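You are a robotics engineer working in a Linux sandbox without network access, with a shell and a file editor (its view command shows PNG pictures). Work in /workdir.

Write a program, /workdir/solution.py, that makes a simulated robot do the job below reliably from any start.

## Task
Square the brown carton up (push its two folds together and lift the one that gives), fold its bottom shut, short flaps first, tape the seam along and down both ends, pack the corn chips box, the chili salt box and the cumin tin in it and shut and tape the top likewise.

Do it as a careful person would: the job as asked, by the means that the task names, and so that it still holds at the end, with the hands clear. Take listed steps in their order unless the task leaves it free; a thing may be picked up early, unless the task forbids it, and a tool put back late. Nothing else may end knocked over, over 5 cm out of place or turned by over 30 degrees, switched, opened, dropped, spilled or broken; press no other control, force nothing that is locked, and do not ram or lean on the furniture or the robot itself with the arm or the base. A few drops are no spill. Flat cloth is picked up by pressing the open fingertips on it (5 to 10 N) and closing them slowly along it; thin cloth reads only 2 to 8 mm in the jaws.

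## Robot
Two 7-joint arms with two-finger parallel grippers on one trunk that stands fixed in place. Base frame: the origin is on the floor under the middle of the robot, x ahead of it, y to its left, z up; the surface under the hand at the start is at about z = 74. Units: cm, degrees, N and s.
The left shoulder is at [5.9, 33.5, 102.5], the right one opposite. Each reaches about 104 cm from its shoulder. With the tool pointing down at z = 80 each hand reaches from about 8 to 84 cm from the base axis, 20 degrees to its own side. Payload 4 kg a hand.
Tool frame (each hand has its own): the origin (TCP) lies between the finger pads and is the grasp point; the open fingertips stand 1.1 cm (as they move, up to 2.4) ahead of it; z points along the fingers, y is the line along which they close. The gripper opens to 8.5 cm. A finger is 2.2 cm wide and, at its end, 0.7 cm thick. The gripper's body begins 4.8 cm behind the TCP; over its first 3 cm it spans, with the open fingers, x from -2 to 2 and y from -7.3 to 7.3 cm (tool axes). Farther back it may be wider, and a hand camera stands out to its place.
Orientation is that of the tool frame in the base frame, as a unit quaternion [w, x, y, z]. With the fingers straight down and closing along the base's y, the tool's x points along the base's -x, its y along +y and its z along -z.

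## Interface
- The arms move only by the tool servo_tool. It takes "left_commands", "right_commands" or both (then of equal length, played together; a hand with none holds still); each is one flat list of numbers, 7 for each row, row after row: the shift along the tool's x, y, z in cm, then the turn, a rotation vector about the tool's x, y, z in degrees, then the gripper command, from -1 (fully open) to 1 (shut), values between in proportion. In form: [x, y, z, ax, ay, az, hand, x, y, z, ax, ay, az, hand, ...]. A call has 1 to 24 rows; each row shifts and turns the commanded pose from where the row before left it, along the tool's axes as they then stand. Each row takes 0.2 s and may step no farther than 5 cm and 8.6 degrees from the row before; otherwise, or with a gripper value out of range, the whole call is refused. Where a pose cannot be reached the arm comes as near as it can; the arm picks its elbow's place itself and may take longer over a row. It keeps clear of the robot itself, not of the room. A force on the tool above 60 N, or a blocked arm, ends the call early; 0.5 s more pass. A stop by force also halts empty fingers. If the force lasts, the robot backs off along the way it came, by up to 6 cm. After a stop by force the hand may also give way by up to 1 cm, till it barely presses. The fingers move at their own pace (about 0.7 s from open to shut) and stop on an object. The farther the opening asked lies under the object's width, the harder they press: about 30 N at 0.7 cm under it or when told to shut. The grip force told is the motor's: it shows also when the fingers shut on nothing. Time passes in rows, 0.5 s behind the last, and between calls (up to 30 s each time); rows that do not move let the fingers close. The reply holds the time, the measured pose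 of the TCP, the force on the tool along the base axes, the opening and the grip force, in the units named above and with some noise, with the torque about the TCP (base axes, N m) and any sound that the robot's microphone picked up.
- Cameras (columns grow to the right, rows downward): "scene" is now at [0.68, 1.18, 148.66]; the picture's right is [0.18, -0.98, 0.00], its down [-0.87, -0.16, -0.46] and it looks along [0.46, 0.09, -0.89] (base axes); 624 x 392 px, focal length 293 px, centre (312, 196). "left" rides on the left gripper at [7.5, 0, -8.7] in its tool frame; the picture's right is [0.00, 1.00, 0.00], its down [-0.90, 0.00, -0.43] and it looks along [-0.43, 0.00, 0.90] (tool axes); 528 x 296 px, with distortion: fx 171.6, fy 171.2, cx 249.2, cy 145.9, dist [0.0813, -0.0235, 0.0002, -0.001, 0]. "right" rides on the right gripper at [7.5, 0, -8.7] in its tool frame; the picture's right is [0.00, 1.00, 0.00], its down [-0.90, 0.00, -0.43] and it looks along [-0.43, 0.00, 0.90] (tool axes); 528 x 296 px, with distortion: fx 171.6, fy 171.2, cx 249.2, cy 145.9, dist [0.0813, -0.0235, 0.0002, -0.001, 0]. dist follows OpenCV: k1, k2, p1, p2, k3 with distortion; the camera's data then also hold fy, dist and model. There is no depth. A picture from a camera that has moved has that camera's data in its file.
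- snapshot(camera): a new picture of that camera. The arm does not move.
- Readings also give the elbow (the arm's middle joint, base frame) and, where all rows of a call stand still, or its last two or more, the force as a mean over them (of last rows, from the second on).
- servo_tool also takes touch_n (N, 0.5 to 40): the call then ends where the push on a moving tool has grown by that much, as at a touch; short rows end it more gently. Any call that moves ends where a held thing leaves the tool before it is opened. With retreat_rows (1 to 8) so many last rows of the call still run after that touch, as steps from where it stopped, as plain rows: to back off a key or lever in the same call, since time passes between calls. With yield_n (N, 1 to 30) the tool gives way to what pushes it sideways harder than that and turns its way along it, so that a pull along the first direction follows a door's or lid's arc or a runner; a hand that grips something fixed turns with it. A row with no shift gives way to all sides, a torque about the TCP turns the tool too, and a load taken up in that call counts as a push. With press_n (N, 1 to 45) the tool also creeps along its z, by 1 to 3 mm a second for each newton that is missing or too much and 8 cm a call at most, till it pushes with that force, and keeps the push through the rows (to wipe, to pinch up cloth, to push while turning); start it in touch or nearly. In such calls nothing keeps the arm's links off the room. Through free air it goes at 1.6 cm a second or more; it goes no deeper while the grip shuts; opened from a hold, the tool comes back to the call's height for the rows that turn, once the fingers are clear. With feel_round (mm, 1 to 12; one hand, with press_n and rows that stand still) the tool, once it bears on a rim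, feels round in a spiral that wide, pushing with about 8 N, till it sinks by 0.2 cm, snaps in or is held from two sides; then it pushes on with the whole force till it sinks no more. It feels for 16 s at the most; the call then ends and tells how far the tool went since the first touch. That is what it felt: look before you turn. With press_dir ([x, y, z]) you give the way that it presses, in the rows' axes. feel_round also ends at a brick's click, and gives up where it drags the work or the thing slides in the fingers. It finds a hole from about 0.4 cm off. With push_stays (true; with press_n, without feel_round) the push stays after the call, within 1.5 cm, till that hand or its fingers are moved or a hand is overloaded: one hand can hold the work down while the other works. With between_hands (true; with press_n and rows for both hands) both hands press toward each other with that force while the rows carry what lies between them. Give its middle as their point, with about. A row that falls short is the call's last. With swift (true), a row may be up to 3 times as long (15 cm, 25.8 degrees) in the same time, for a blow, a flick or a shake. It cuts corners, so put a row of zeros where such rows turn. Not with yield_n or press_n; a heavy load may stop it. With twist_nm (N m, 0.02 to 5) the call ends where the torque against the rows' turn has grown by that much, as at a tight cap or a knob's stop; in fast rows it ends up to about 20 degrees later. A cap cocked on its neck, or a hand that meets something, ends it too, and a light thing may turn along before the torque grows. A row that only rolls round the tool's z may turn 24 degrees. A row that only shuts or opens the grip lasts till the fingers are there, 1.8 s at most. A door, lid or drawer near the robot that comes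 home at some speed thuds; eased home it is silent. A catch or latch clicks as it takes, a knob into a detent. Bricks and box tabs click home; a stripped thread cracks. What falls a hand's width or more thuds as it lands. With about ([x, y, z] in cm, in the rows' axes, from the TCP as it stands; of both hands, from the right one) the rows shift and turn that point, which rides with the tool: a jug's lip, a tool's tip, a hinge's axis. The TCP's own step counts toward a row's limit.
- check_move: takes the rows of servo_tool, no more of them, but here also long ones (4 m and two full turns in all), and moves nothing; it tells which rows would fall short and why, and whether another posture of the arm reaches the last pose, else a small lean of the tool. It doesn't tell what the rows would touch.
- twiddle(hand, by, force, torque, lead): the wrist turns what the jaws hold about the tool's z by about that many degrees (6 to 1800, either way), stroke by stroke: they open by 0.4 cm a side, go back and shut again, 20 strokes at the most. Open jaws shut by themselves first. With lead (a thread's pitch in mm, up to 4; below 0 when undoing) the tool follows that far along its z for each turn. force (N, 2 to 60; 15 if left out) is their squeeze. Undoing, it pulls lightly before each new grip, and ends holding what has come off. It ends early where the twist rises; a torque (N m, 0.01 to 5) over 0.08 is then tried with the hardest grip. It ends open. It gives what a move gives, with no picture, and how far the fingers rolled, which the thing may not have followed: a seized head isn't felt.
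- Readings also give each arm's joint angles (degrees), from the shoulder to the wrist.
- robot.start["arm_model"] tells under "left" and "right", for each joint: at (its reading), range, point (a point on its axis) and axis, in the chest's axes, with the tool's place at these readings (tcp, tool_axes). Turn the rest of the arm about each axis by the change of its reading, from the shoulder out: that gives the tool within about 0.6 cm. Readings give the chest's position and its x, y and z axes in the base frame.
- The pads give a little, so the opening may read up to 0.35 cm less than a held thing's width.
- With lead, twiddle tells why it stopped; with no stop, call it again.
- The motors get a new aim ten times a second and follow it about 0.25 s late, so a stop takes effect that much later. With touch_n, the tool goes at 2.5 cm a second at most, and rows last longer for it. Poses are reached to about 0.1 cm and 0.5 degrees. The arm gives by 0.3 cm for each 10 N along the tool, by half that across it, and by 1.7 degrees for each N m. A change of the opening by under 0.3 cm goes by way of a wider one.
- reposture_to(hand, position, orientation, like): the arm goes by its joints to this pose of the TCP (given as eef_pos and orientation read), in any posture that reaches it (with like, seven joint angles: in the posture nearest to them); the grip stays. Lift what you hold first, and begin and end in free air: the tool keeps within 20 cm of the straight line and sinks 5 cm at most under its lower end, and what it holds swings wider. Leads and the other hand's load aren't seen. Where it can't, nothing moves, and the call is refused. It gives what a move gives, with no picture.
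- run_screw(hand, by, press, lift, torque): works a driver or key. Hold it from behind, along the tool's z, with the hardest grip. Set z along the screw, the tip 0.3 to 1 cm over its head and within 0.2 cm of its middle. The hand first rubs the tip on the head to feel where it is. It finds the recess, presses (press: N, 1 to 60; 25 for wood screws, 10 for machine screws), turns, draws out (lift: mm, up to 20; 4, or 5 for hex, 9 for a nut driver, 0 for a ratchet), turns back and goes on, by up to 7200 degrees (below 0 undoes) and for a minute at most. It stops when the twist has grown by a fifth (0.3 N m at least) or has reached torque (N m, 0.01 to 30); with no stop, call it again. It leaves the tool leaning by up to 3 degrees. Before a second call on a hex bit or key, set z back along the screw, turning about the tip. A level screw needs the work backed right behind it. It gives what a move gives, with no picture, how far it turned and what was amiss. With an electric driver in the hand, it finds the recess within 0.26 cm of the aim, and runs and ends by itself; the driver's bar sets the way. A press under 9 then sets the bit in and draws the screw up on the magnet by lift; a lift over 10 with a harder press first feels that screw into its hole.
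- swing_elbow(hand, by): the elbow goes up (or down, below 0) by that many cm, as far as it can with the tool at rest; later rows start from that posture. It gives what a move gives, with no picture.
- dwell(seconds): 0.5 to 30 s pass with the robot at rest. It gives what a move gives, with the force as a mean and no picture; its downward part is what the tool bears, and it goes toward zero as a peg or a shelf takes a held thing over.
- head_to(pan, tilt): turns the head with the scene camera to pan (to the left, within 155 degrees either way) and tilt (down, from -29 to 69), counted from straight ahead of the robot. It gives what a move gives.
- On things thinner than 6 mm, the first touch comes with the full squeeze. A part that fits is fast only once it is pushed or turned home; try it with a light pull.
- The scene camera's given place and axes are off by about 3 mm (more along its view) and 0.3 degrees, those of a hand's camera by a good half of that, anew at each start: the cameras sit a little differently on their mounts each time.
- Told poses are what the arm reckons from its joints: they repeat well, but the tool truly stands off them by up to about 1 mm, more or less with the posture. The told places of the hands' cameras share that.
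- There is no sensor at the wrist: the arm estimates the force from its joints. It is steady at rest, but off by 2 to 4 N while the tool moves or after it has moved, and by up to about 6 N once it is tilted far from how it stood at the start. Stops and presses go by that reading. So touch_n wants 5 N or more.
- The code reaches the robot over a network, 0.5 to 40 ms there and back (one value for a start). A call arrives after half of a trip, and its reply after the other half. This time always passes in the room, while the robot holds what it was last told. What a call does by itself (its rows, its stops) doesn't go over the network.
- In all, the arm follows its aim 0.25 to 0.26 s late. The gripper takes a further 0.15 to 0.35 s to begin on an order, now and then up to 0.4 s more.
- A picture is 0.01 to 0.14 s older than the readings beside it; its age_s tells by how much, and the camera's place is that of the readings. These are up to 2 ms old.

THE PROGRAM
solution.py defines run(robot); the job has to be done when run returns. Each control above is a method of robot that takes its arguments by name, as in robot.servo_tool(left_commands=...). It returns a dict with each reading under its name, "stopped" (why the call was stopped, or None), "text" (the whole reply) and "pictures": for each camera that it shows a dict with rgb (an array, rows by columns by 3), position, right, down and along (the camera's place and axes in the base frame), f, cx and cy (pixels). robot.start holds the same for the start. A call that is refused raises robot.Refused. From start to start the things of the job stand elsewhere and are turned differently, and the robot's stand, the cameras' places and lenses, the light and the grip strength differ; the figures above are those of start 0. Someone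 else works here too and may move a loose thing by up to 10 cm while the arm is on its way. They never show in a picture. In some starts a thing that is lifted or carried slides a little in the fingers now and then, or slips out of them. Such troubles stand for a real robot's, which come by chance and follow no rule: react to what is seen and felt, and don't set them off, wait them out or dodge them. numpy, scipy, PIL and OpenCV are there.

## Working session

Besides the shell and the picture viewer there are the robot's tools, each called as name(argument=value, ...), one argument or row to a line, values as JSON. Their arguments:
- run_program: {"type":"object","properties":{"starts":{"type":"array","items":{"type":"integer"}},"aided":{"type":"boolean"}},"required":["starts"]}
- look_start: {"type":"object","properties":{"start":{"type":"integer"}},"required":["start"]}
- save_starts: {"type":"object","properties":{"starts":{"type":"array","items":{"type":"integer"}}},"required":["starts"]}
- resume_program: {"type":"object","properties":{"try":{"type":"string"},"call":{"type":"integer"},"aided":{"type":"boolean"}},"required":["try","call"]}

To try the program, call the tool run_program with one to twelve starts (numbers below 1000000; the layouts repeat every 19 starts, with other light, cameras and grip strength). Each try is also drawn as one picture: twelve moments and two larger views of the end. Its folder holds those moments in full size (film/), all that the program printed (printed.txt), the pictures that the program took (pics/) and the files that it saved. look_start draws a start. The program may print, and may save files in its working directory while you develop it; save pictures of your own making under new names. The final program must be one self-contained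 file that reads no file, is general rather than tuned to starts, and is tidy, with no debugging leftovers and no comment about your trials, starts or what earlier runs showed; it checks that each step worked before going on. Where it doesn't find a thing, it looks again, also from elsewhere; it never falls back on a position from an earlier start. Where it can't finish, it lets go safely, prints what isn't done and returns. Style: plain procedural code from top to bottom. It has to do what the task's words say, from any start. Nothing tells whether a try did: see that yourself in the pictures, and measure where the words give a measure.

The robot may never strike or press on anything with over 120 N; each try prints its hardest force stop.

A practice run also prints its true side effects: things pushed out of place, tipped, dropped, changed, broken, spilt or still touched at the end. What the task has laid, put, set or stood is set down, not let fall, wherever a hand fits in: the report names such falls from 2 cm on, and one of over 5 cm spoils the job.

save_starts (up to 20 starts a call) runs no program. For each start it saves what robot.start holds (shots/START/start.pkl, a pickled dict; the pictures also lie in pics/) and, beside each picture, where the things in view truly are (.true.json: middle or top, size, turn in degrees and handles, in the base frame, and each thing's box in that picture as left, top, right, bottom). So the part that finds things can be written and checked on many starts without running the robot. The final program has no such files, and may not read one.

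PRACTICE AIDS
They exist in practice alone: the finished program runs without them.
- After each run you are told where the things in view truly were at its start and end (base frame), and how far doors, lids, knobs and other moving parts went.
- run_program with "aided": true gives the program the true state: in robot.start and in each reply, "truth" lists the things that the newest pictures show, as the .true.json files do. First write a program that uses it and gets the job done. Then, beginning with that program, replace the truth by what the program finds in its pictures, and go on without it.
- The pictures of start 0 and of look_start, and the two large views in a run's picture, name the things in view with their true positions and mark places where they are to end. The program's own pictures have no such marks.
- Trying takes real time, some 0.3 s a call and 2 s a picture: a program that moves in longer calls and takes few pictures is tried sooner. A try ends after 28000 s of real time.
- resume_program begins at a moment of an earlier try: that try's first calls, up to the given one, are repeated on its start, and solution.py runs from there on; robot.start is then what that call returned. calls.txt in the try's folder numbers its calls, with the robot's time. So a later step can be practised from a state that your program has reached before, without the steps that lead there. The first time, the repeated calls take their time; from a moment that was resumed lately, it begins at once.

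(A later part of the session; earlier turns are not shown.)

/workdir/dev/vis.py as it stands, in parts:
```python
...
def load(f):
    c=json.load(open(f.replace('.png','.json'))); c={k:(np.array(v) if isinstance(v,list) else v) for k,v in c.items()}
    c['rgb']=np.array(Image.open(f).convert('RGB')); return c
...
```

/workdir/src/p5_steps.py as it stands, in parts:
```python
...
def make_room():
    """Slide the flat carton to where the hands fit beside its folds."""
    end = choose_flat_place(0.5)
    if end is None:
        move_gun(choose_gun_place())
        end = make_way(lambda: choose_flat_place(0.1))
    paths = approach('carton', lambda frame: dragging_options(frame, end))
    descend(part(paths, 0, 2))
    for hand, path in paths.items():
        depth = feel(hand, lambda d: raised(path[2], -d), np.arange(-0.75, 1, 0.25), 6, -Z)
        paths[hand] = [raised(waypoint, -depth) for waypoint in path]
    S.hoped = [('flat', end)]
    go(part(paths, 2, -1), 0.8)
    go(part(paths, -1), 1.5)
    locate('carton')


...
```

```bash
cd /workdir && cat src/p3_seeing.py; cat dev/mk.sh dev/tail.py dev/hook.py
```

```text
# ---------------------------------------------------------------- what the things look like
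# A model has boxes that block the view, and samples: rows of point, tangent, kind and weight.
# A sample expects an edge along its tangent, or a colour (with a negative weight: not that colour).

EDGE, BINS = 0, 12
RED, GREEN, YELLOW, ORANGE, WHITE, WOOD = range(BINS, BINS + 6)
PAINT = {'corn chips box': YELLOW, 'chili salt box': RED, 'cumin tin': GREEN}


def spots(points, kind, weight, tangents=(0, 0, 0)):
    samples = np.zeros((len(points), 8))
    samples[:, :3], samples[:, 3:6], samples[:, 6], samples[:, 7] = points, tangents, kind, weight
    return samples


def line(corners, spacing, kind=EDGE, weight=1.0):
    """Samples along the straight pieces from corner to corner."""
    pieces = []
    for a, b in zip(np.array(corners[:-1], float), corners[1:]):
        count = max(1, round(np.linalg.norm(b - a) / spacing))
        pieces.append(spots(a + (np.arange(count)[:, None] + 0.5) / count * (b - a), kind, weight, b - a))
    return np.vstack(pieces)


def oblong(x, y, z, middle=0.0):
    return [(a * x, middle + b * y, z) for a, b in ((-1, -1), (1, -1), (1, 1), (-1, 1), (-1, -1))]


def circle(radius, z, kind=EDGE, weight=1.0, count=16):
    a = np.arange(count) * 360 / count
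    return spots(np.column_stack([radius * cosd(a), radius * sind(a), 0 * a + z]), kind, weight,
                 np.column_stack([-sind(a), cosd(a), 0 * a]))


def block(low, high):
    return shift(*np.add(low, high) / 2), np.subtract(high, low) / 2


def drum(radius, low, high):
    """Boxes that fill an upright cylinder."""
    return [(turn(Z, angle) @ shift(0, 0, (low + high) / 2), (0.92 * radius, 0.38 * radius, (high - low) / 2))
            for angle in range(0, 180, 45)]


def model_of(boxes, *samples):
    return SimpleNamespace(boxes=list(boxes), samples=np.vstack(samples))


def joined(parts):
    """One model from pairs of a pose and a model."""
    return model_of([(pose @ box, half) for pose, part in parts for box, half in part.boxes],
                    *(np.hstack([moved(pose, part.samples[:, :3]), part.samples[:, 3:6] @ pose[:3, :3].T,
                                 part.samples[:, 6:]]) for pose, part in parts))


def print_model():
    """The green words on a long wall."""
    return model_of([], line(oblong(7.7, 0.7, 0, 0.4), 1.3, GREEN, 0.8), line(oblong(9.1, 3.2, 0, -0.6), 1.8, GREEN, -0.5),
                    line(oblong(8.15, 1.37, 0, 0.38), 1.4))


def flat_model():
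    parts = [(shift(15.05, 0, 1.3), print_model())]
    for side in (-1, 1):
        rim = [(-11.1, 0, 0.6), (-10.9, 12.3 * side, 0.6), (3.8, 12.3 * side, 1.2), (4.3, 12.7 * side, 1.3),
               (25.8, 12.7 * side, 1.3), (26, 0, 1.3)]
        slot = [line([(x, 5 * side, 1.25), (x, 12.4 * side, 1.25)], 1, EDGE, 1.5) for x in (3.7, 4.4)]
        parts.append((np.eye(4), model_of([], line(rim, 1.5), *slot)))
    return joined(parts)


def flap_model(half, bent, taped):
    """A flap that stands up from its crease, with its outside toward x."""
    rim = [(0.15, half, 0), (0.15, -half, 0), (0.15, -half, FLAP), (0.15, half, FLAP)]
    edges = [ends for ends, shown in ((rim[:2], bent), (rim[1:3], True), (rim[2:], not taped), (rim[::3], True)) if shown]
    return model_of([block((-0.2, -half, 0), (0.2, half, FLAP))], *(line(ends, 1.5) for ends in edges))


def carton_model(stance):
    if stance == 'flat':
        return flat_model()
    parts = []
    for spin in (0, 180):
        walls = model_of([block((11, -7.9, -4.7), (11.4, 7.9, 4.7)), block((-11.4, 7.5, -5.1), (11.4, 7.9, 5.1))],
                         *(line([(x, 7.8, -4.9), (x, 7.8, 4.9)], 1.5) for x in (-11.3, 11.3)))
        parts += [(turn(Z, spin), walls), (turn(Z, spin) @ shift(0, -7.9, 0) @ turn(X, 90), print_model())]
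    for (end, long, spin), angle in S.flaps.items():
        crease = turn(X, 180 * (end == 'bottom')) @ turn(Z, spin + 90 * long) @ shift(*((END, 0, 4.7), (WALL, 0, 5.1))[long])
        parts.append((crease @ turn(Y, -angle), flap_model((7.25, 10.75)[long], abs(angle) > 30, long and end in S.taped)))
    rolled = turn(X, {'top': 0, 'lying': -90, 'bottom': 180}[stance])
    return joined([(shift(0, 0, MIDDLE[stance]) @ rolled, joined(parts))])


def tape_model():
    """The tape on the seam, from the middle of the lid."""
    return model_of([], *(line([(-11, y, 0), (11, y, 0)], 1, ORANGE, weight)
                          for y, weight in ((-5.5, -1), (-0.8, 1), (0.8, 1), (5.5, -1))))


def box_model(size, paint, labelled):
    x, y, z = np.divide(size, 2)
    parts = []
    for face, a, b, c in ((np.eye(4), x, y, z), (turn(X, 90), x, z, y), (turn(X, -90), x, z, y),
                          (turn(Y, 90), z, y, x), (turn(Y, -90), z, y, x)):
        parts.append((face, model_of([], line(oblong(a - 0.3, b - 0.3, c), 1.3, paint),
                                     line(oblong(a + 0.7, b + 0.7, c), 1.6, paint, -0.7),
                                     line(oblong(a, b, c), 1.3, EDGE, 0.5))))
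    body = [line(oblong(x - 0.5, y - 0.5, z), 1), line(oblong(x - 1, y - 1, z), 1, WHITE)] if labelled else []
    parts.append((np.eye(4), model_of([block((-x, -y, -z), (x, y, z))], np.zeros((0, 8)), *body)))
    return joined([(shift(0, 0, z), joined(parts))])


def tin_model(labelled):
    label = [circle(2.1, 1.9), circle(1.5, 1.9, WHITE)] if labelled else []
    return model_of(drum(2.6, -1.9, 1.9), circle(2.35, 1.9, GREEN), circle(2.35, -1.9, GREEN), *label,
                    *(circle(2.6, z, GREEN) for z in (-1.2, 0, 1.2)), *(circle(2.6, z) for z in (-1.9, 1.9)),
                    *(circle(radius, z, GREEN, -0.7) for radius, z in ((3.4, -2), (3.4, 0), (3.4, 2), (2, 2.9), (2, -2.9))))


def good_model(name, size):
    """One of the goods, as it stands at first or tipped over to another height."""
    upright = size == GOODS[name]
    if name != 'cumin tin':
        return box_model(size, PAINT[name], upright)
    return joined([(shift(0, 0, size[2] / 2) @ turn(X, 0 if upright else 90), tin_model(upright))])


def gun_model():
    roll = model_of(drum(5.4, 0.5, 5.5), circle(1.2, 5.8, RED, 1, 8), circle(3.1, 5.5, RED), circle(4.6, 5.5, ORANGE),
                    circle(4.6, 5.5, RED, -1), circle(5.4, 3, ORANGE), circle(3.65, 5.5, count=24),
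                    circle(3.95, 5.5, count=24), circle(5.42, 5.5, count=32))
    handle = model_of([block((-6.3, -1, 1), (6.3, 1, 4.7))], line(oblong(5.9, 0.5, 4.7), 1.2, RED),
                      line(oblong(6.3, 1, 2.8), 1.2, RED), line(oblong(6.3, 1.02, 4.5), 1.2),
                      *(line(oblong(7.1, 1.8, z), 1.5, RED, -0.7) for z in (1, 4.7)))
    return joined([(shift(3.55, 0.95, 0), roll), (shift(-9, -1.8, 0), handle)])


def leaflet_model():
    sheet = model_of([block((-21, 0, -0.3), (21, 29.7, 0))], line(oblong(21, 14.85, 0, 14.85), 2.5),
                     line(oblong(19.8, 13.7, 0, 14.85), 3, WHITE), line(oblong(22.5, 16.3, 0, 14.85), 3, WHITE, -1),
                     line([(-19, 15, 0), (19, 15, 0)], 3, WHITE))
    return joined([(shift(0, -9.25, 0) @ turn(X, 63.2), sheet)])


def table_model():
    """The table's front left corner."""
    def rim(inset):
        return [(60, inset, 0), (inset, inset, 0), (inset, 36, 0)]

    return model_of([], line(rim(0), 2.5), line(rim(1.5), 2.5, WOOD), line(rim(-3), 2.5, WOOD, -1))


def form_of(name):
    """How a thing stands: the carton's stance, or the size of one of the goods along its frame's axes."""
    return S.stance if name == 'carton' else S.size.get(name)


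def model_for(name, form=None):
    if name in GOODS:
        return good_model(name, form or form_of(name))
    if name == 'carton':
        return carton_model(form or form_of(name))
    return gun_model() if name == 'tape gun' else leaflet_model()


# ---------------------------------------------------------------- seeing

def ramp(value, low, high):
    return np.clip((value - low) / (high - low), 0, 1)


def tones(rgb):
    """How red, how yellow and how bright each pixel is."""
    log = np.log(rgb.astype(np.float32) + 8)
    return log[..., 0] - log[..., 1], log[..., 1] - log[..., 2], log.mean(-1)


def usual_tones(rgb):
    """The tones of the lit wood and card in a picture, which tell the camera's colour cast."""
    red, yellow, bright = tones(rgb)
    lit = (bright > np.median(bright)) & (yellow > 0.3)
    return [np.median(tone[lit]) for tone in (red, yellow, bright)]


def feature_maps(rgb, usual):
    """For each pixel, how much it looks like an edge of each direction and like each colour."""
    red, yellow, bright = (tone - level for tone, level in zip(tones(rgb), usual))
    channels = np.dstack([np.log(rgb.mean(-1) + 25), 0.8 * yellow * ramp(bright, -1.6, -0.6)]).astype(np.float32)
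    down, right = np.mgrid[-7:8, -7:8]
    maps = []
    for angle in np.arange(BINS) * 180 / BINS:
        along, across = right * cosd(angle) + down * sind(angle), down * cosd(angle) - right * sind(angle)
        kernel = across * np.exp(-along ** 2 / 18 - across ** 2 / 1.6)
        slope = cv2.filter2D(channels, -1, kernel / (kernel * across).sum())
        slope = np.hypot(slope[..., 0], slope[..., 1])
        maps.append(slope / (slope + 0.04))
    colours = [ramp(red - 0.6 * yellow, 0.15, 0.45),
               ramp(0.6 * yellow - red, 0.04, 0.16) * ramp(-red, 0.02, 0.08),
               ramp(yellow, 0.15, 0.35) * ramp(-red, -0.17, -0.08),
               ramp(yellow, 0.12, 0.26) * ramp(red, 0.06, 0.14),
               ramp(-yellow, 0.04, 0.12) * ramp(-red, 0.02, 0.09) * ramp(bright, -0.9, -0.4),
               ramp(yellow, -0.06, 0.02) * ramp(-red, -0.2, -0.12) * ramp(bright, -1.1, -0.6)]
    return np.array(maps + [colour * ramp(bright, -2.1, -1.5) for colour in colours], np.float32)


def view_of(camera, picture):
    """A picture without lens distortion, with its maps and the depth at which the arms block it."""
    lens = np.array([[picture['f'], 0, picture['cx']], [0, picture.get('fy', picture['f']), picture['cy']], [0, 0, 1]])
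    rows, columns = picture['rgb'].shape[:2]
    u, v = cv2.initUndistortRectifyMap(lens, np.array(picture.get('dist', [0] * 5), float), None, lens,
                                       (columns, rows), cv2.CV_32FC1)
    rgb = cv2.remap(np.ascontiguousarray(picture['rgb']), u, v, cv2.INTER_CUBIC, borderMode=cv2.BORDER_REPLICATE)
    eye, axes = np.array(picture['position']), np.array([picture[key] for key in ('right', 'down', 'along')])
    down, right = np.mgrid[:rows:4, :columns:4]
    rays = np.dstack([right, down, 1 + 0 * down]) @ np.linalg.inv(lens @ axes).T
    depth = np.where((np.minimum(u, v) > 3) & (u < columns - 4) & (v < rows - 4), 500.0, 0)[::4, ::4]
    square = (rays * rays).sum(-1, keepdims=True)
    for hand in HANDS:
        balls, radii = resting_balls(hand)
        middle = rays @ (balls[0, 0] - eye).T / square
        half = middle ** 2 - (((balls[0, 0] - eye) ** 2).sum(-1) - (1.15 * radii) ** 2) / square
        front = middle - np.sqrt(np.maximum(half, 0))
        depth = np.minimum(depth, np.where((half > 0) & (front > 1), front, 500).min(-1))
    return SimpleNamespace(eye=eye, matrix=lens @ axes @ shift(*-eye)[:3], f=picture['f'], rays=rays, depth=depth,
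                           maps=feature_maps(rgb, S.usual[camera]), levels={}, close=camera in HANDS)


def entry(boxes, eye, rays):
    """How far along each ray the first of the boxes begins."""
    first = np.full(rays.shape[:-1], np.inf)
    for pose, half in boxes:
        origin, way = (eye - pose[:3, 3]) @ pose[:3, :3], rays @ pose[:3, :3] + 1e-9
        near, far = (-origin / way - half / abs(way)).max(-1), (-origin / way + half / abs(way)).min(-1)
        first = np.minimum(first, np.where((near < far) & (near > 0), near, np.inf))
    return first


def unblocked(views, name):
    """The views, with the depth at which the arms or the other things hide one thing."""
    boxes = joined([(np.eye(4), table_model())] + [(pose, model_for(n)) for n, pose in S.where.items() if n != name]).boxes
    return [SimpleNamespace(**{**vars(view), 'depth': cv2.erode(
        np.minimum(view.depth, entry(boxes, view.eye, view.rays)).astype(np.float32), None)}) for view in views]


def level(view, pixels):
    """The maps for matching within so many pixels, stacked; clutter scores nothing on average."""
    radius = min((0, 1, 2, 3, 5, 8, 12), key=lambda r: abs(r - pixels))
    if radius not in view.levels:
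        size, wide = (2 * radius + 1,) * 2, (4 * radius + 13,) * 2
        edges = [cv2.dilate(layer, np.ones(size, np.uint8)) for layer in view.maps[:BINS]]
        view.levels[radius] = np.vstack([3 * (layer - cv2.blur(layer, wide)) for layer in edges]
                                        + [cv2.blur(layer, size) for layer in view.maps[BINS:]])
    return view.levels[radius]


def in_sight(model, pose, eye):
    """The samples that the thing itself does not hide, and that do not lie before it if they are meant to miss it."""
    eye = moved(np.linalg.inv(pose), eye)
    rays = model.samples[:, :3] - eye
    hit = entry(model.boxes, eye, rays)
    return model.samples[np.where(model.samples[:, 7] < 0, (hit > 1.5) | (abs(hit - 1) < 0.002),
                                  hit > 1 - 0.5 / np.linalg.norm(rays, axis=1))].astype(np.float32)


def match(model, views, poses, tolerance):
    """For poses near one another: how well the pictures agree with each, and the weight of the samples seen."""
    score, seen = np.zeros((2, len(poses)))
    for view in views:
        samples = in_sight(model, poses[len(poses) // 2], view.eye)
        matrices = (view.matrix @ poses).astype(np.float32)
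        (u, v, w), (du, dv, dw) = (np.moveaxis(matrices[..., :3] @ samples[:, i:i + 3].T, 1, 0) for i in (0, 3))
        w = np.maximum(w + matrices[:, 2, 3:], 1e-3)
        u, v = (u + matrices[:, 0, 3:]) / w, (v + matrices[:, 1, 3:]) / w
        free = len(samples) and (cv2.remap(view.depth, u / 4, v / 4, cv2.INTER_NEAREST) > w) & (w > 3)
        if np.any(free):
            direction = np.rint(np.arctan2(dv - v * dw, du - u * dw) * np.float32(BINS / np.pi)) % BINS
            layer = np.where(samples[:, 6] == EDGE, direction, samples[:, 6])
            maps = level(view, tolerance * view.f / w[free].mean())
            values = cv2.remap(maps, u, v + layer * view.maps.shape[1], cv2.INTER_LINEAR)
            weights = samples[:, 7] * (1.5 if view.close else 1)
            score += ((values - 0.25 * (weights > 0) * (0.3 + 0.7 * (layer >= BINS))) * free) @ weights
            seen += free @ np.maximum(weights, 0)
    return score, seen


def certainty(score, seen):
    return score / np.sqrt(seen + 15)


def refine(model, views, pose, step, moves=(0, 1, 5), pivot=None):
    """Shift and turn a pose by ever smaller steps to where the pictures agree best.

    The moves are numbered: 0 to 2 shift along the thing's axes, 3 to 5 turn it about them.
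    """
    pivot = shift(*(model.samples[:, :3].mean(0) if pivot is None else pivot))
    lever = np.sqrt(((model.samples[:, :3] - pivot[:3, 3]) ** 2).sum(1).mean())
    while step > 0.05:
        near = np.eye(4)[None]
        for move in np.eye(6)[list(moves)]:
            steps = [shift(*k * step * move[:3]) @ turn(move[3:], np.degrees(k * step / lever)) for k in (-1, 0, 1)]
            near = (near[:, None] @ steps).reshape(-1, 4, 4)
        for _ in range(4):
            poses = pose @ pivot @ near @ np.linalg.inv(pivot)
            score, seen = match(model, views, poses, step * 0.7)
            best = np.argmax(score - 1e-3 * np.abs(near - np.eye(4)).sum((1, 2)))
            pose = poses[best]
            if best == len(poses) // 2:
                break
        step /= 2
    return SimpleNamespace(pose=pose, seen=seen[best], quality=score[best] / (seen[best] + 15),
                           certainty=certainty(score[best], seen[best]))


def search(model, views, centre, reach, swing):
    """The best match within so many cm and degrees of a pose."""
    size = np.sqrt(model.samples[:, :3].var(0).sum())
    step = np.clip(size / 7, 1, 2)
    turn_step = np.degrees(step / size)
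    offsets = np.arange(-(reach // step), reach // step + 1) * step
    shifts = np.zeros((len(offsets) ** 2, 4, 4))
    shifts[:, :2, 3] = [(x, y) for x in offsets for y in offsets]
    pivot = shift(*model.samples[:, :3].mean(0))
    poses = np.array([centre @ pivot @ turn(Z, k * turn_step) @ np.linalg.inv(pivot) + shifts
                      for k in np.arange(-(swing // turn_step), swing // turn_step + 1)])
    scores = np.array([certainty(*match(model, views, layer, 0.7 * step)) for layer in poses])
    peaks = [centre]
    for _ in range(5):
        k, i = np.unravel_index(scores.argmax(), scores.shape)
        peaks.append(poses[k, i])
        scores[max(0, k - 2):k + 3, np.abs(shifts - shifts[i]).max((1, 2)) < 1.6 * step] = -np.inf
    return max((refine(model, views, pose, step / 2, (0, 1, 5) if swing else (0, 1)) for pose in peaks),
               key=lambda found: found.certainty)


def flap_angle(views, flap):
    """The angle at which the pictures show one of the flaps."""
    def agreement(angle):
        S.flaps[flap] = angle
        return match(carton_model(S.stance), views, S.where['carton'][None], 0.3)[0][0] - abs(angle - expected) / 20

    expected = S.flaps[flap]
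    S.flaps[flap] = max(range(-80, 116, 4), key=agreement)
    return S.flaps[flap]
#!/bin/bash
# usage: mk.sh [RUN CALL] (extra code on stdin)
cd /workdir; { cat src/p1_core.py src/p2_moves.py src/p3*.py src/p4_places.py src/p5_steps.py dev/hook.py
[ -n "$1" ] && python3 -c "
import pickle,base64
st=pickle.load(open('runs/$1/log.pkl','rb'))['states'][$2]
print('RESUME=',repr(base64.b64encode(pickle.dumps(($2,st)))))"
cat; } > solution.py; python3 -m py_compile solution.py; python3 -m pyflakes solution.py 2>/dev/null | grep -v "'_'" | head
@wrapping('clear_hands')
def _(f): f(); print('t',round(S.last['time']),round(_time.process_time()))
@wrapping('set_aside')
def _(f,n,c): print('<aside',n[:5],end='> '); return f(n,c)
@wrapping('move_gun')
def _(f,e): print('<gun>',end=' '); return f(e)
@wrapping('slide')
def _(f,e): 
    if e is not S.where['carton']: print(f'<{e[0,3]:.0f},{e[1,3]:.0f},{yaw_of(e):.0f}>',end=' ')
    return f(e)


import pickle as _pk, time as _time, traceback as _tb
np.set_printoptions(precision=1, suppress=True, linewidth=200)
NAMES={'tape gun':'red tape gun','leaflet':'carton leaflet',**{n:n for n in GOODS}}
TRUE={}; VIEWS=[]; CALLS=[]; STATES={}; WATCH={}; VERBOSE=[0]
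def true_pose(name):
    t=TRUE
    if name=='carton':
        f=t.get('brown carton')
        if not f: return None
        k=t.get('brown carton back wall'); l=t.get('brown carton left wall'); r=t.get('brown carton right wall'); c=np.array(f['centre'])
        if S.stance not in('flat','lying'):
            if k: c=(c+k['centre'])/2
            elif l and r: c=(np.array(l['centre'])+r['centre'])/2
            else: return None
        return on_table(c[0],c[1],f['yaw'])
    t=t.get(NAMES[name]); return t and on_table(*t['centre'][:2],t['yaw'])
def state(): return _pk.loads(_pk.dumps({k:({a:b for a,b in v.items() if a not in('pictures','truth','arm_model')} if k=='last' else v) for k,v in vars(S).items() if k!='robot'}))
def dump(): _pk.dump(dict(views=VIEWS,calls=CALLS,states=STATES),open('log.pkl','wb'))
class Counted:
    def __init__(s,r,n): s.r=r; s.n=n; s.Refused=r.Refused; s.start=r.start; s.moving=True
    def __getattr__(s,k):
        def f(**a):
            try: out=getattr(s.r,k)(**a)
            finally: s.n+=1
            if k not in('snapshot','head_to'): TRUE.clear()
            for t in out.get('truth',[]):
                TRUE[t['name']]=t; n=[a for a,b in NAMES.items() if b==t['name']]
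                if n and n[0] in S.where:
                    c=np.array(t['centre'])
                    if n[0] in WATCH and np.linalg.norm(c-WATCH[n[0]])>.6: print(f'   ! {n[0]} moved',c-WATCH[n[0]],f'#{s.n}'); WATCH[n[0]]=c
                    WATCH.setdefault(n[0],c)
            for n in list(WATCH):
                if n not in S.where: del WATCH[n]
            st=out.get('stopped')
            if st and ('left the tool' not in st or any(v and h in st for h,v in S.held.items())): print(f'   STOP #{s.n}',k,st[:110])
            if 'thud' in out.get('text',''): print(f'   THUD #{s.n}')
            return out
        return f
def wrapping(name):
    def deco(w):
        f=globals()[name]; globals()[name]=lambda *a,**k: w(f,*a,**k)
    return deco
@wrapping('take_view')
def _(f,c):
    v=f(c); v.id=len(VIEWS); VIEWS.append(dict(cam=c,pan=v.pan,error=v.error,n=S.robot.n,q={h:joints(h) for h in HANDS},goal=dict(S.goal),load=dict(S.load))); return v
@wrapping('sighting')
def _(f,name,views,guesses):
    st=state(); r=f(name,views,guesses); t=true_pose(name) if not r or name!='carton' or r.form==S.stance else None
    CALLS.append(dict(name=name,ids=[v.id for v in views],guesses=guesses,state=st,n=S.robot.n,true=t,r=r)); e=''
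    bad=not r or r.quality<.25
    if r and t is not None:
        c=7.5*(r.form=='flat'); d=moved(np.linalg.inv(t)@r.pose,(c,0,0))-(c,0,0); a=0 if r.form==GOODS['cumin tin'] else wrap(yaw_of(r.pose)-yaw_of(t),180)
        e=f'err {d[:2]} {a:.0f}'; bad|=bool(np.linalg.norm(d[:2])>.7 or abs(a)>3)
    if bad or VERBOSE[0]: print(f'   see {name} c{len(CALLS)-1} #{S.robot.n}',f'{r.form if name=="carton" or r.form!=GOODS.get(name) else ""} q{r.quality:.2f} s{r.seen:.0f}' if r else 'NONE',e)
    return r
@wrapping('flap_angle')
def _(f,views,flap):
    a=f(views,flap); print(f'[{a}]',end=' '); return a
@wrapping('look_at_grip')
def _(f):
    g=S.grip
    try: f()
    finally:
        d,r=difference(np.linalg.inv(g),np.linalg.inv(S.grip))
        if VERBOSE[0] or np.linalg.norm(d)>1.5: print(f'   grip #{S.robot.n}',d,r)
@wrapping('roll')
def _(f,*p,**k):
    f(*p,**k)
    if VERBOSE[0]>1: print('   r',np.array(p[-1]),roller(),force('right')@lid()[:3,:3],len(S.heard))
@wrapping('stick_tape')
def _(f):
    g=S.grip; r=f(); print(f'[stuck {r:.1f} nudge {(S.grip-g)[2,3]:.1f}]',end=' '); return r
@wrapping('attempt')
def _(f,what,step,*a):
    def logged():
        try: step()
        except Failed:
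            STATES[-S.robot.n]=state(); print(f'   FAIL #{S.robot.n}',' < '.join(x.name for x in _tb.extract_tb(__import__('sys').exc_info()[2])[:0:-1] if x.name not in('<lambda>','_'))); raise
    STATES[S.robot.n]=dict(state(),what=what); print(f"{''.join(w[0] for w in what.split())}#{S.robot.n}",end=' ',flush=True)
    try: return f(what,logged,*a)
    finally: dump()
RESUME=None
@wrapping('begin')
def _(f,robot):
    if RESUME is None: f(Counted(robot,0))
    else:
        import base64; n,st=_pk.loads(base64.b64decode(RESUME)); goal=st['goal']; S.liked={}; vars(S).update(st); S.robot=Counted(robot,n)
        if 'left_eef_pos' in robot.start: S.last=robot.start
        S.goal={h:(pose_of(h),goal[h][1]) for h in HANDS}
@wrapping('job')
def _(f):
    steps=f(); names=[w for w,_ in steps]; what=getattr(S,'what',names[0])
    return steps[names.index(what) if what in names else len(names):UNTIL[0]]
UNTIL=[None]
```

```bash
cd /workdir && ls runs | tail -12; cat runs/067_start48/printed.txt | head -60; cat dev/lg.py | head -60
```

```text
065_start43
066_start46
066_start47
066_start49
066_start50
067_start48
067_start51
067_start52
067_start53
068_start46
069_start46
070_start46
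ftt#0 stcu#12 <at 62.5,-6.1,-56 for 63.1,-2.9,-87>    FAIL #35 feel < make_room < square_up
square the carton up: the left hand does not meet what it should
<drag lean 0> <at 62.9,-1.4,-79 for 62.7,-1.2,-81> ttbu#103 <57,-21,-102> ftsbf#149 <aside chili> <48,-9,-145> [100] [92] ftlbf#239 [56] [56] ttb#274    see tape gun c29 #286  q0.52 s395 err [-0.1  0.3] -3
   STOP #301 reposture_to stopped (right hand): the held thing left the tool; the commanded pose is now the measured one
   THUD #301
   FAIL #302 check_loads < reposture < travel < take_up < approach < tape
tape the bottom: the tape gun has slipped from the right hand
   see chili salt box c34 #318  q0.38 s90 err [-0.   0.2] 3
<gun>    FAIL #318 approach < take_gun < move_gun < fetch_gun < tape
tape the bottom: the arms cannot work on the tape gun where it is
<gun>    FAIL #324 approach < take_gun < move_gun < fetch_gun < tape
tape the bottom: the arms cannot work on the tape gun where it is
<gun>    FAIL #330 approach < take_gun < move_gun < fetch_gun < tape
tape the bottom: the arms cannot work on the tape gun where it is
lth#330 pttgb#330 <gun>    FAIL #330 approach < take_gun < move_gun < return_gun
put the tape gun back: the arms cannot work on the tape gun where it is
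<gun>    FAIL #336 approach < take_gun < move_gun < return_gun
put the tape gun back: the arms cannot work on the tape gun where it is
<gun>    FAIL #342 approach < take_gun < move_gun < return_gun
put the tape gun back: the arms cannot work on the tape gun where it is
<gun>    FAIL #348 approach < take_gun < move_gun < return_gun
put the tape gun back: the arms cannot work on the tape gun where it is
cth#348 t 719 127
Not done: tape the bottom; turn the top up; spread the flaps; pack the corn chips box; pack the chili salt box; pack the cumin tin; fold the short top flaps; fold the long top flaps; tape the top; put the tape gun back
# offline replay of logged sightings
import sys,pickle,glob,os,time; sys.path.insert(0,'dev')
from vis import load,save
for f in ['src/p1_core.py','src/p2_moves.py','src/p3_seeing.py','src/p3z_finding.py','src/p4_places.py','src/p5_steps.py']: exec(open(f).read())
np.set_printoptions(precision=2, suppress=True, linewidth=200)
def log(run):
    global LOG,FILES,CACHE
    LOG=pickle.load(open(f'runs/{run}/log.pkl','rb')); CACHE={}
    FILES=sorted((f for f in glob.glob(f'runs/{run}/pics/*.png') if '/000_' not in f),key=lambda f:int(os.path.basename(f).split('_')[0]))
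    k=len(FILES)-len(LOG['views'])
    if k>0 and all(f.endswith(v['cam']+'.png') for f,v in zip(FILES[k:],LOG['views'])): FILES=FILES[k:]
    return LOG
def getview(i):
    if i not in CACHE:
        if len(CACHE)>6: CACHE.pop(next(iter(CACHE)))
        r=LOG['views'][i]; keep=S.last,S.goal,S.load; assert FILES[i].endswith(r['cam']+'.png')
        S.last={h+'_joint angles':r['q'][h] for h in HANDS}; S.goal=r['goal']; S.load=r['load']
        p=load(FILES[i]); p['position']=p['position']+moved(turn(Z,r['pan']),r['error']); v=view_of(r['cam'],p); v.cam=r['cam']; v.id=i; v.pan=r['pan']; v.error=r['error']
        K=np.array([[p['f'],0,p['cx']],[0,p.get('fy',p['f']),p['cy']],[0,0,1]]); v.rgb=cv2.undistort(p['rgb'],K,np.array(p.get('dist',np.zeros(5)),float))
        S.last,S.goal,S.load=keep; CACHE[i]=v
    return CACHE[i]
def enter(k):
    c=LOG['calls'][k]; vars(S).update(pickle.loads(pickle.dumps(c['state']))); return c,[getview(i) for i in c['ids']]
def draw(view,model,pose,sc=1):
    im=cv2.resize(view.rgb,None,fx=sc,fy=sc,interpolation=cv2.INTER_CUBIC); m=cv2.resize((view.depth<20).astype(np.uint8),None,fx=4*sc,fy=4*sc,interpolation=0)[:im.shape[0],:im.shape[1]]>0
    im[m]=im[m]*.7+np.array([0,0,60])
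    if model is None: return im
    s=in_sight(model,pose,view.eye); P=moved(pose,s[:,:3]); q=np.c_[P,np.ones(len(P))]@view.matrix.T
    for (u,v,w),x in zip(q,s):
        if w>3 and 0<u/w<view.rgb.shape[1]-4 and 0<v/w<view.rgb.shape[0]-4 and view.depth[int(v/w/4+.5),int(u/w/4+.5)]>w:
            cv2.circle(im,(int((u/w+.5)*sc-.5),int((v/w+.5)*sc-.5)),1 if sc>1 else 0,(0,255,255) if x[6]==0 else (255,0,255) if x[7]<0 else (255,255,255),-1)
    return im
def show(ks,cols=3,sc=1):
    ims=[]
    for k in ks:
        c,V=enter(k); r=c['r']; V=unblocked(V,c['name'])
        for v in V:
            im=draw(v,model_for(c['name'],r.form if r else c['guesses'][0][0]),r.pose if r else c['guesses'][0][1],sc); im=cv2.resize(im,(528*sc,296*sc),interpolation=cv2.INTER_AREA) if v.cam=='scene' else im
            cv2.putText(im,f"c{k} {c['name']} {v.cam}",(3,12),0,.45,(0,255,255)); ims.append(im)
    save('view/a.png',ims,cols)
def per_view(k):
    c,V=enter(k); r=c['r']; V=unblocked(V,c['name']); m=model_for(c['name'],r.form); out=[]
    for v in V:
        s,n=match(m,[v],r.pose[None],0.1); out.append(f"{v.cam[0]} q{s[0]/(n[0]+1):.2f} s{n[0]:.0f} d{(v.matrix@r.pose)[2,3]:.0f}")
    return ' | '.join(out)
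if __name__=='__main__' and sys.argv[0].endswith('lg.py'):
    log(sys.argv[1]); show([int(k) for k in sys.argv[2].split(',')],sc=int(sys.argv[3]) if len(sys.argv)>3 else 1,cols=3 if len(sys.argv)<4 else 2)
def restore(n): S.liked={}; vars(S).update(pickle.loads(pickle.dumps(LOG['states'][n])))
fr=lambda f: 'NONE' if f is None else f'({f[0,3]:.1f},{f[1,3]:.1f},{yaw_of(f):.0f})'
def where(): print({n[:5]:fr(f) for n,f in S.where.items()})
_s=open('dev/off.py').read(); exec(_s[_s.index('def why'):_s.index('NAMES=')])
```

```bash
cd /workdir && grep -l "slipped" runs/06[2-7]*/printed.txt; for r in $(grep -l "slipped" runs/06[2367]*/printed.txt); do echo == $r; grep -E -B0 "STOP|THUD|slipped" $r | cut -c1-200 | head -6; done; head -5 runs/067_start48/calls.txt; sed -n 286,303p runs/067_start48/calls.txt | cut -c1-220
```

```text
runs/062_start25/printed.txt
runs/062_start29/printed.txt
runs/062_start3/printed.txt
runs/066_start50/printed.txt
runs/067_start48/printed.txt
runs/067_start52/printed.txt
== runs/062_start25/printed.txt
ptcsb#545    STOP #556 servo_tool stopped in row 14 (left hand): the held thing left the tool; the commanded pose is now the measured one
--
pack the chili salt box: the chili salt box has slipped from the left hand
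== runs/062_start29/printed.txt
ftt#0 stcu#13 ttbu#70 ftsbf#116    STOP #139 servo_tool stopped in row 10 (right hand): the held thing left the tool; the commanded pose is now the measured one
   THUD #139
--
fold the short bottom flaps: the chili salt box has slipped from the right hand
== runs/062_start3/printed.txt
ptcsb#508 ptct#537 ftstf#570 [92] [92] ftltf#623 [48] [56] ttt#662    STOP #682 reposture_to stopped (right hand): the held thing left the tool; the commanded pose is now the measured one
--
tape the top: the tape gun has slipped from the right hand
== runs/066_start50/printed.txt
put the tape gun back: the tape gun has slipped from the right hand
== runs/067_start48/printed.txt
   STOP #301 reposture_to stopped (right hand): the held thing left the tool; the commanded pose is now the measured one
   THUD #301
--
tape the bottom: the tape gun has slipped from the right hand
== runs/067_start52/printed.txt
stf#392 <38,-18,-120> [-60] [-60] ptccb#448 ptcsb#489 ptct#524    STOP #535 servo_tool stopped in row 12 (left hand): the held thing left the tool; the commanded pose is now the measured one
   THUD #535
--
pack the cumin tin: the cumin tin has slipped from the left hand
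1 2.9 s servo_tool
2 4.9 s reposture_to
3 6.8 s reposture_to
4 8.8 s reposture_to
5 10.8 s reposture_to
286 607.5 s snapshot
287 613.1 s servo_tool
288 615.7 s servo_tool
289 619.4 s servo_tool
290 619.5 s snapshot
291 622.1 s reposture_to
292 624.1 s reposture_to
293 626.1 s reposture_to
294 627.6 s servo_tool
295 630.1 s reposture_to
296 632.4 s reposture_to
297 634.8 s reposture_to
298 637.9 s reposture_to
299 640.3 s reposture_to
300 643.5 s reposture_to
301 646.4 s reposture_to
302 647.9 s dwell
303 651.0 s servo_tool
```

```bash
cd /workdir && cat runs/066_start50/printed.txt | cut -c1-260 | tail -8; echo; sed -n 664,684p runs/062_start3/calls.txt | tr '\n' ';'; echo; ls runs/066_start50; sed -n 1,3p runs/066_start50/printed.txt | cut -c1-300; python3 - <<'E'
import pickle
for r in ('066_start50','062_start3','067_start48'):
    L=pickle.load(open(f'runs/{r}/log.pkl','rb'))
    print(r,[(k,v['last']['time']) for k,v in L['states'].items() if k<0])
E
```

```text
ftt#0 stcu#13 ttbu#38 <42,-18,-96> ftsbf#92 <40,-15,-130> [92] [92] ftlbf#145 [56] [72] ttb#181 [stuck -10.8 nudge 0.0] tttu#288 <42,-18,-96> stf#387 <38,-15,-130> [-56] [-56] ptccb#441 ptcsb#483 ptct#509 ftstf#542 <40,-15,-130> [92] [92] ftltf#588 [52] [48] t
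put the tape gun back: the tape gun has slipped from the right hand
<gun> cth#791 t 1472 122
The carton is packed and taped shut.

664 1270.6 s reposture_to;665 1272.2 s reposture_to;666 1274.1 s servo_tool;667 1275.5 s head_to;668 1275.5 s snapshot;669 1275.7 s snapshot;670 1281.0 s servo_tool;671 1283.5 s servo_tool;672 1287.2 s servo_tool;673 1287.2 s snapshot;674 1289.7 s reposture_to;675 1292.2 s reposture_to;676 1293.7 s servo_tool;677 1295.8 s reposture_to;678 1298.0 s reposture_to;679 1299.5 s dwell;680 1303.0 s servo_tool;681 1307.1 s servo_tool;682 1309.7 s reposture_to;683 1312.8 s reposture_to;684 1315.0 s reposture_to;
calls.txt
film
film.png
log.pkl
pics
printed.txt
solution.py
ftt#0 stcu#13 ttbu#38 <42,-18,-96> ftsbf#92 <40,-15,-130> [92] [92] ftlbf#145 [56] [72] ttb#181 [stuck -10.8 nudge 0.0] tttu#288 <42,-18,-96> stf#387 <38,-15,-130> [-56] [-56] ptccb#441 ptcsb#483 ptct#509 ftstf#542 <40,-15,-130> [92] [92] ftltf#588 [52] [48] ttt#626 [stuck -10.8 nudge 0.0] pttgb#741
put the tape gun back: the tape gun has slipped from the right hand
<gun> cth#791 t 1472 122
066_start50 [(-744, 1368.3)]
062_start3 [(-683, 1299.5)]
067_start48 [(-35, 86.2), (-302, 647.9), (-318, 674.0), (-324, 692.9), (-330, 699.5), (-336, 706.4), (-342, 712.5), (-348, 718.8)]
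```

View /workdir/runs/070_start46/film.png

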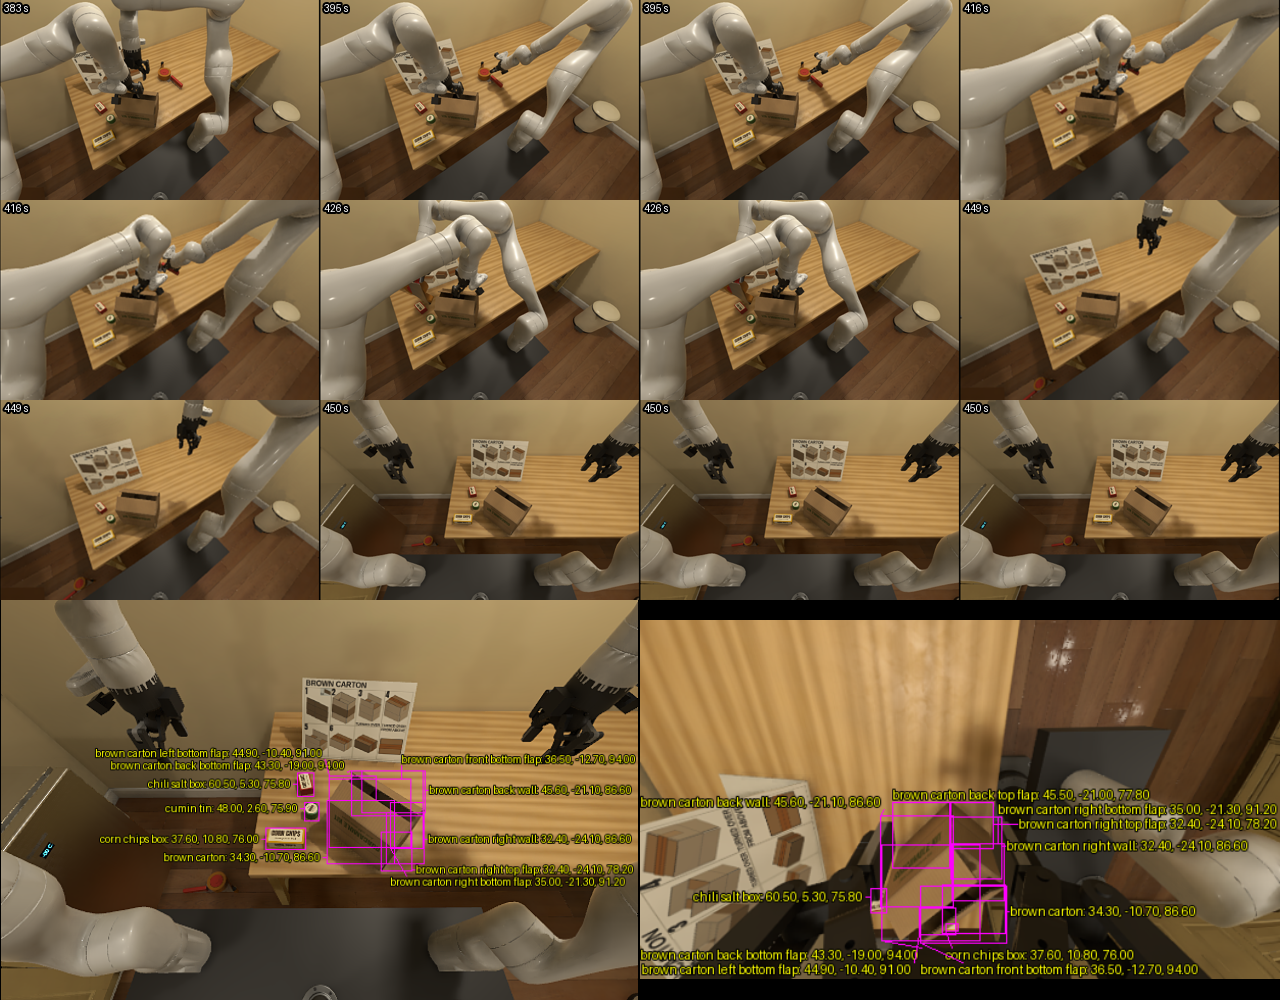

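```bash
cd /workdir && sed -i 's/np.arange(-0.75, 1, 0.25), 6, -Z)/np.arange(-0.75, 1.6, 0.25), 6, -Z)/' src/p5_steps.py && dev/mk.sh < dev/tail.py && (OMP_NUM_THREADS=1 timeout 550 python3 dev/mock.py 16 17 2>&1 | tail -6 | cut -c1-400 & OMP_NUM_THREADS=1 timeout 550 python3 dev/mock.py 18 0 2>&1 | tail -6 | cut -c1-400; wait)
```

```text
layout 18: ftt#0 stcu#6 ttbu#27 <42,-24,-96> ftsbf#64 <42,-18,-130> ftlbf#104 ttb#131 [stuck -11.2 nudge 0.0] tttu#200 <42,-24,-96> stf#272 <41,-24,-120> ptccb#322 ptcsb#343 ptct#366 ftstf#387 <40,-15,-130> ftltf#432 ttt#464 [stuck -11.2 nudge 0.0] pttgb#533 cth#541 t 1176 22
The carton is packed and taped shut.
22s sim 1176
layout 0: ftt#0 stcu#9 ttbu#33 ftsbf#56 <40,-15,-130> ftlbf#98 ttb#126 [stuck -11.2 nudge 0.0] tttu#194 <42,-18,-96> stf#265 <38,-15,-130> ptccb#308 ptcsb#332 ptct#351 ftstf#373 <40,-15,-130> ftltf#409 ttt#438 [stuck -11.2 nudge 0.0] pttgb#509 cth#517 t 1117 42
The carton is packed and taped shut.
21s sim 1117
layout 16: ftt#0 stcu#6 ttbu#51 <42,-18,-96> ftsbf#89 <42,-15,-130> ftlbf#128 ttb#155 [stuck -11.2 nudge 0.0] tttu#223 <42,-21,-102> stf#292 <38,-18,-120> ptccb#336 ptcsb#357 ptct#378 ftstf#396 <40,-15,-130> ftltf#439 ttt#470 [stuck -11.2 nudge 0.0] pttgb#542 cth#551 t 1190 25
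The carton is packed and taped shut.
25s sim 1190
layout 17: ftt#0 stcu#7 ttbu#28 <42,-18,-96> ftsbf#63 <40,-15,-130> ftlbf#104 ttb#132 [stuck -11.2 nudge 0.0] tttu#199 <42,-18,-96> stf#268 <38,-15,-130> ptccb#311 ptcsb#332 ptct#352 ftstf#370 <40,-15,-130> ftltf#406 ttt#435 [stuck -11.2 nudge 0.0] pttgb#506 cth#515 t 1121 47
The carton is packed and taped shut.
22s sim 1121
```

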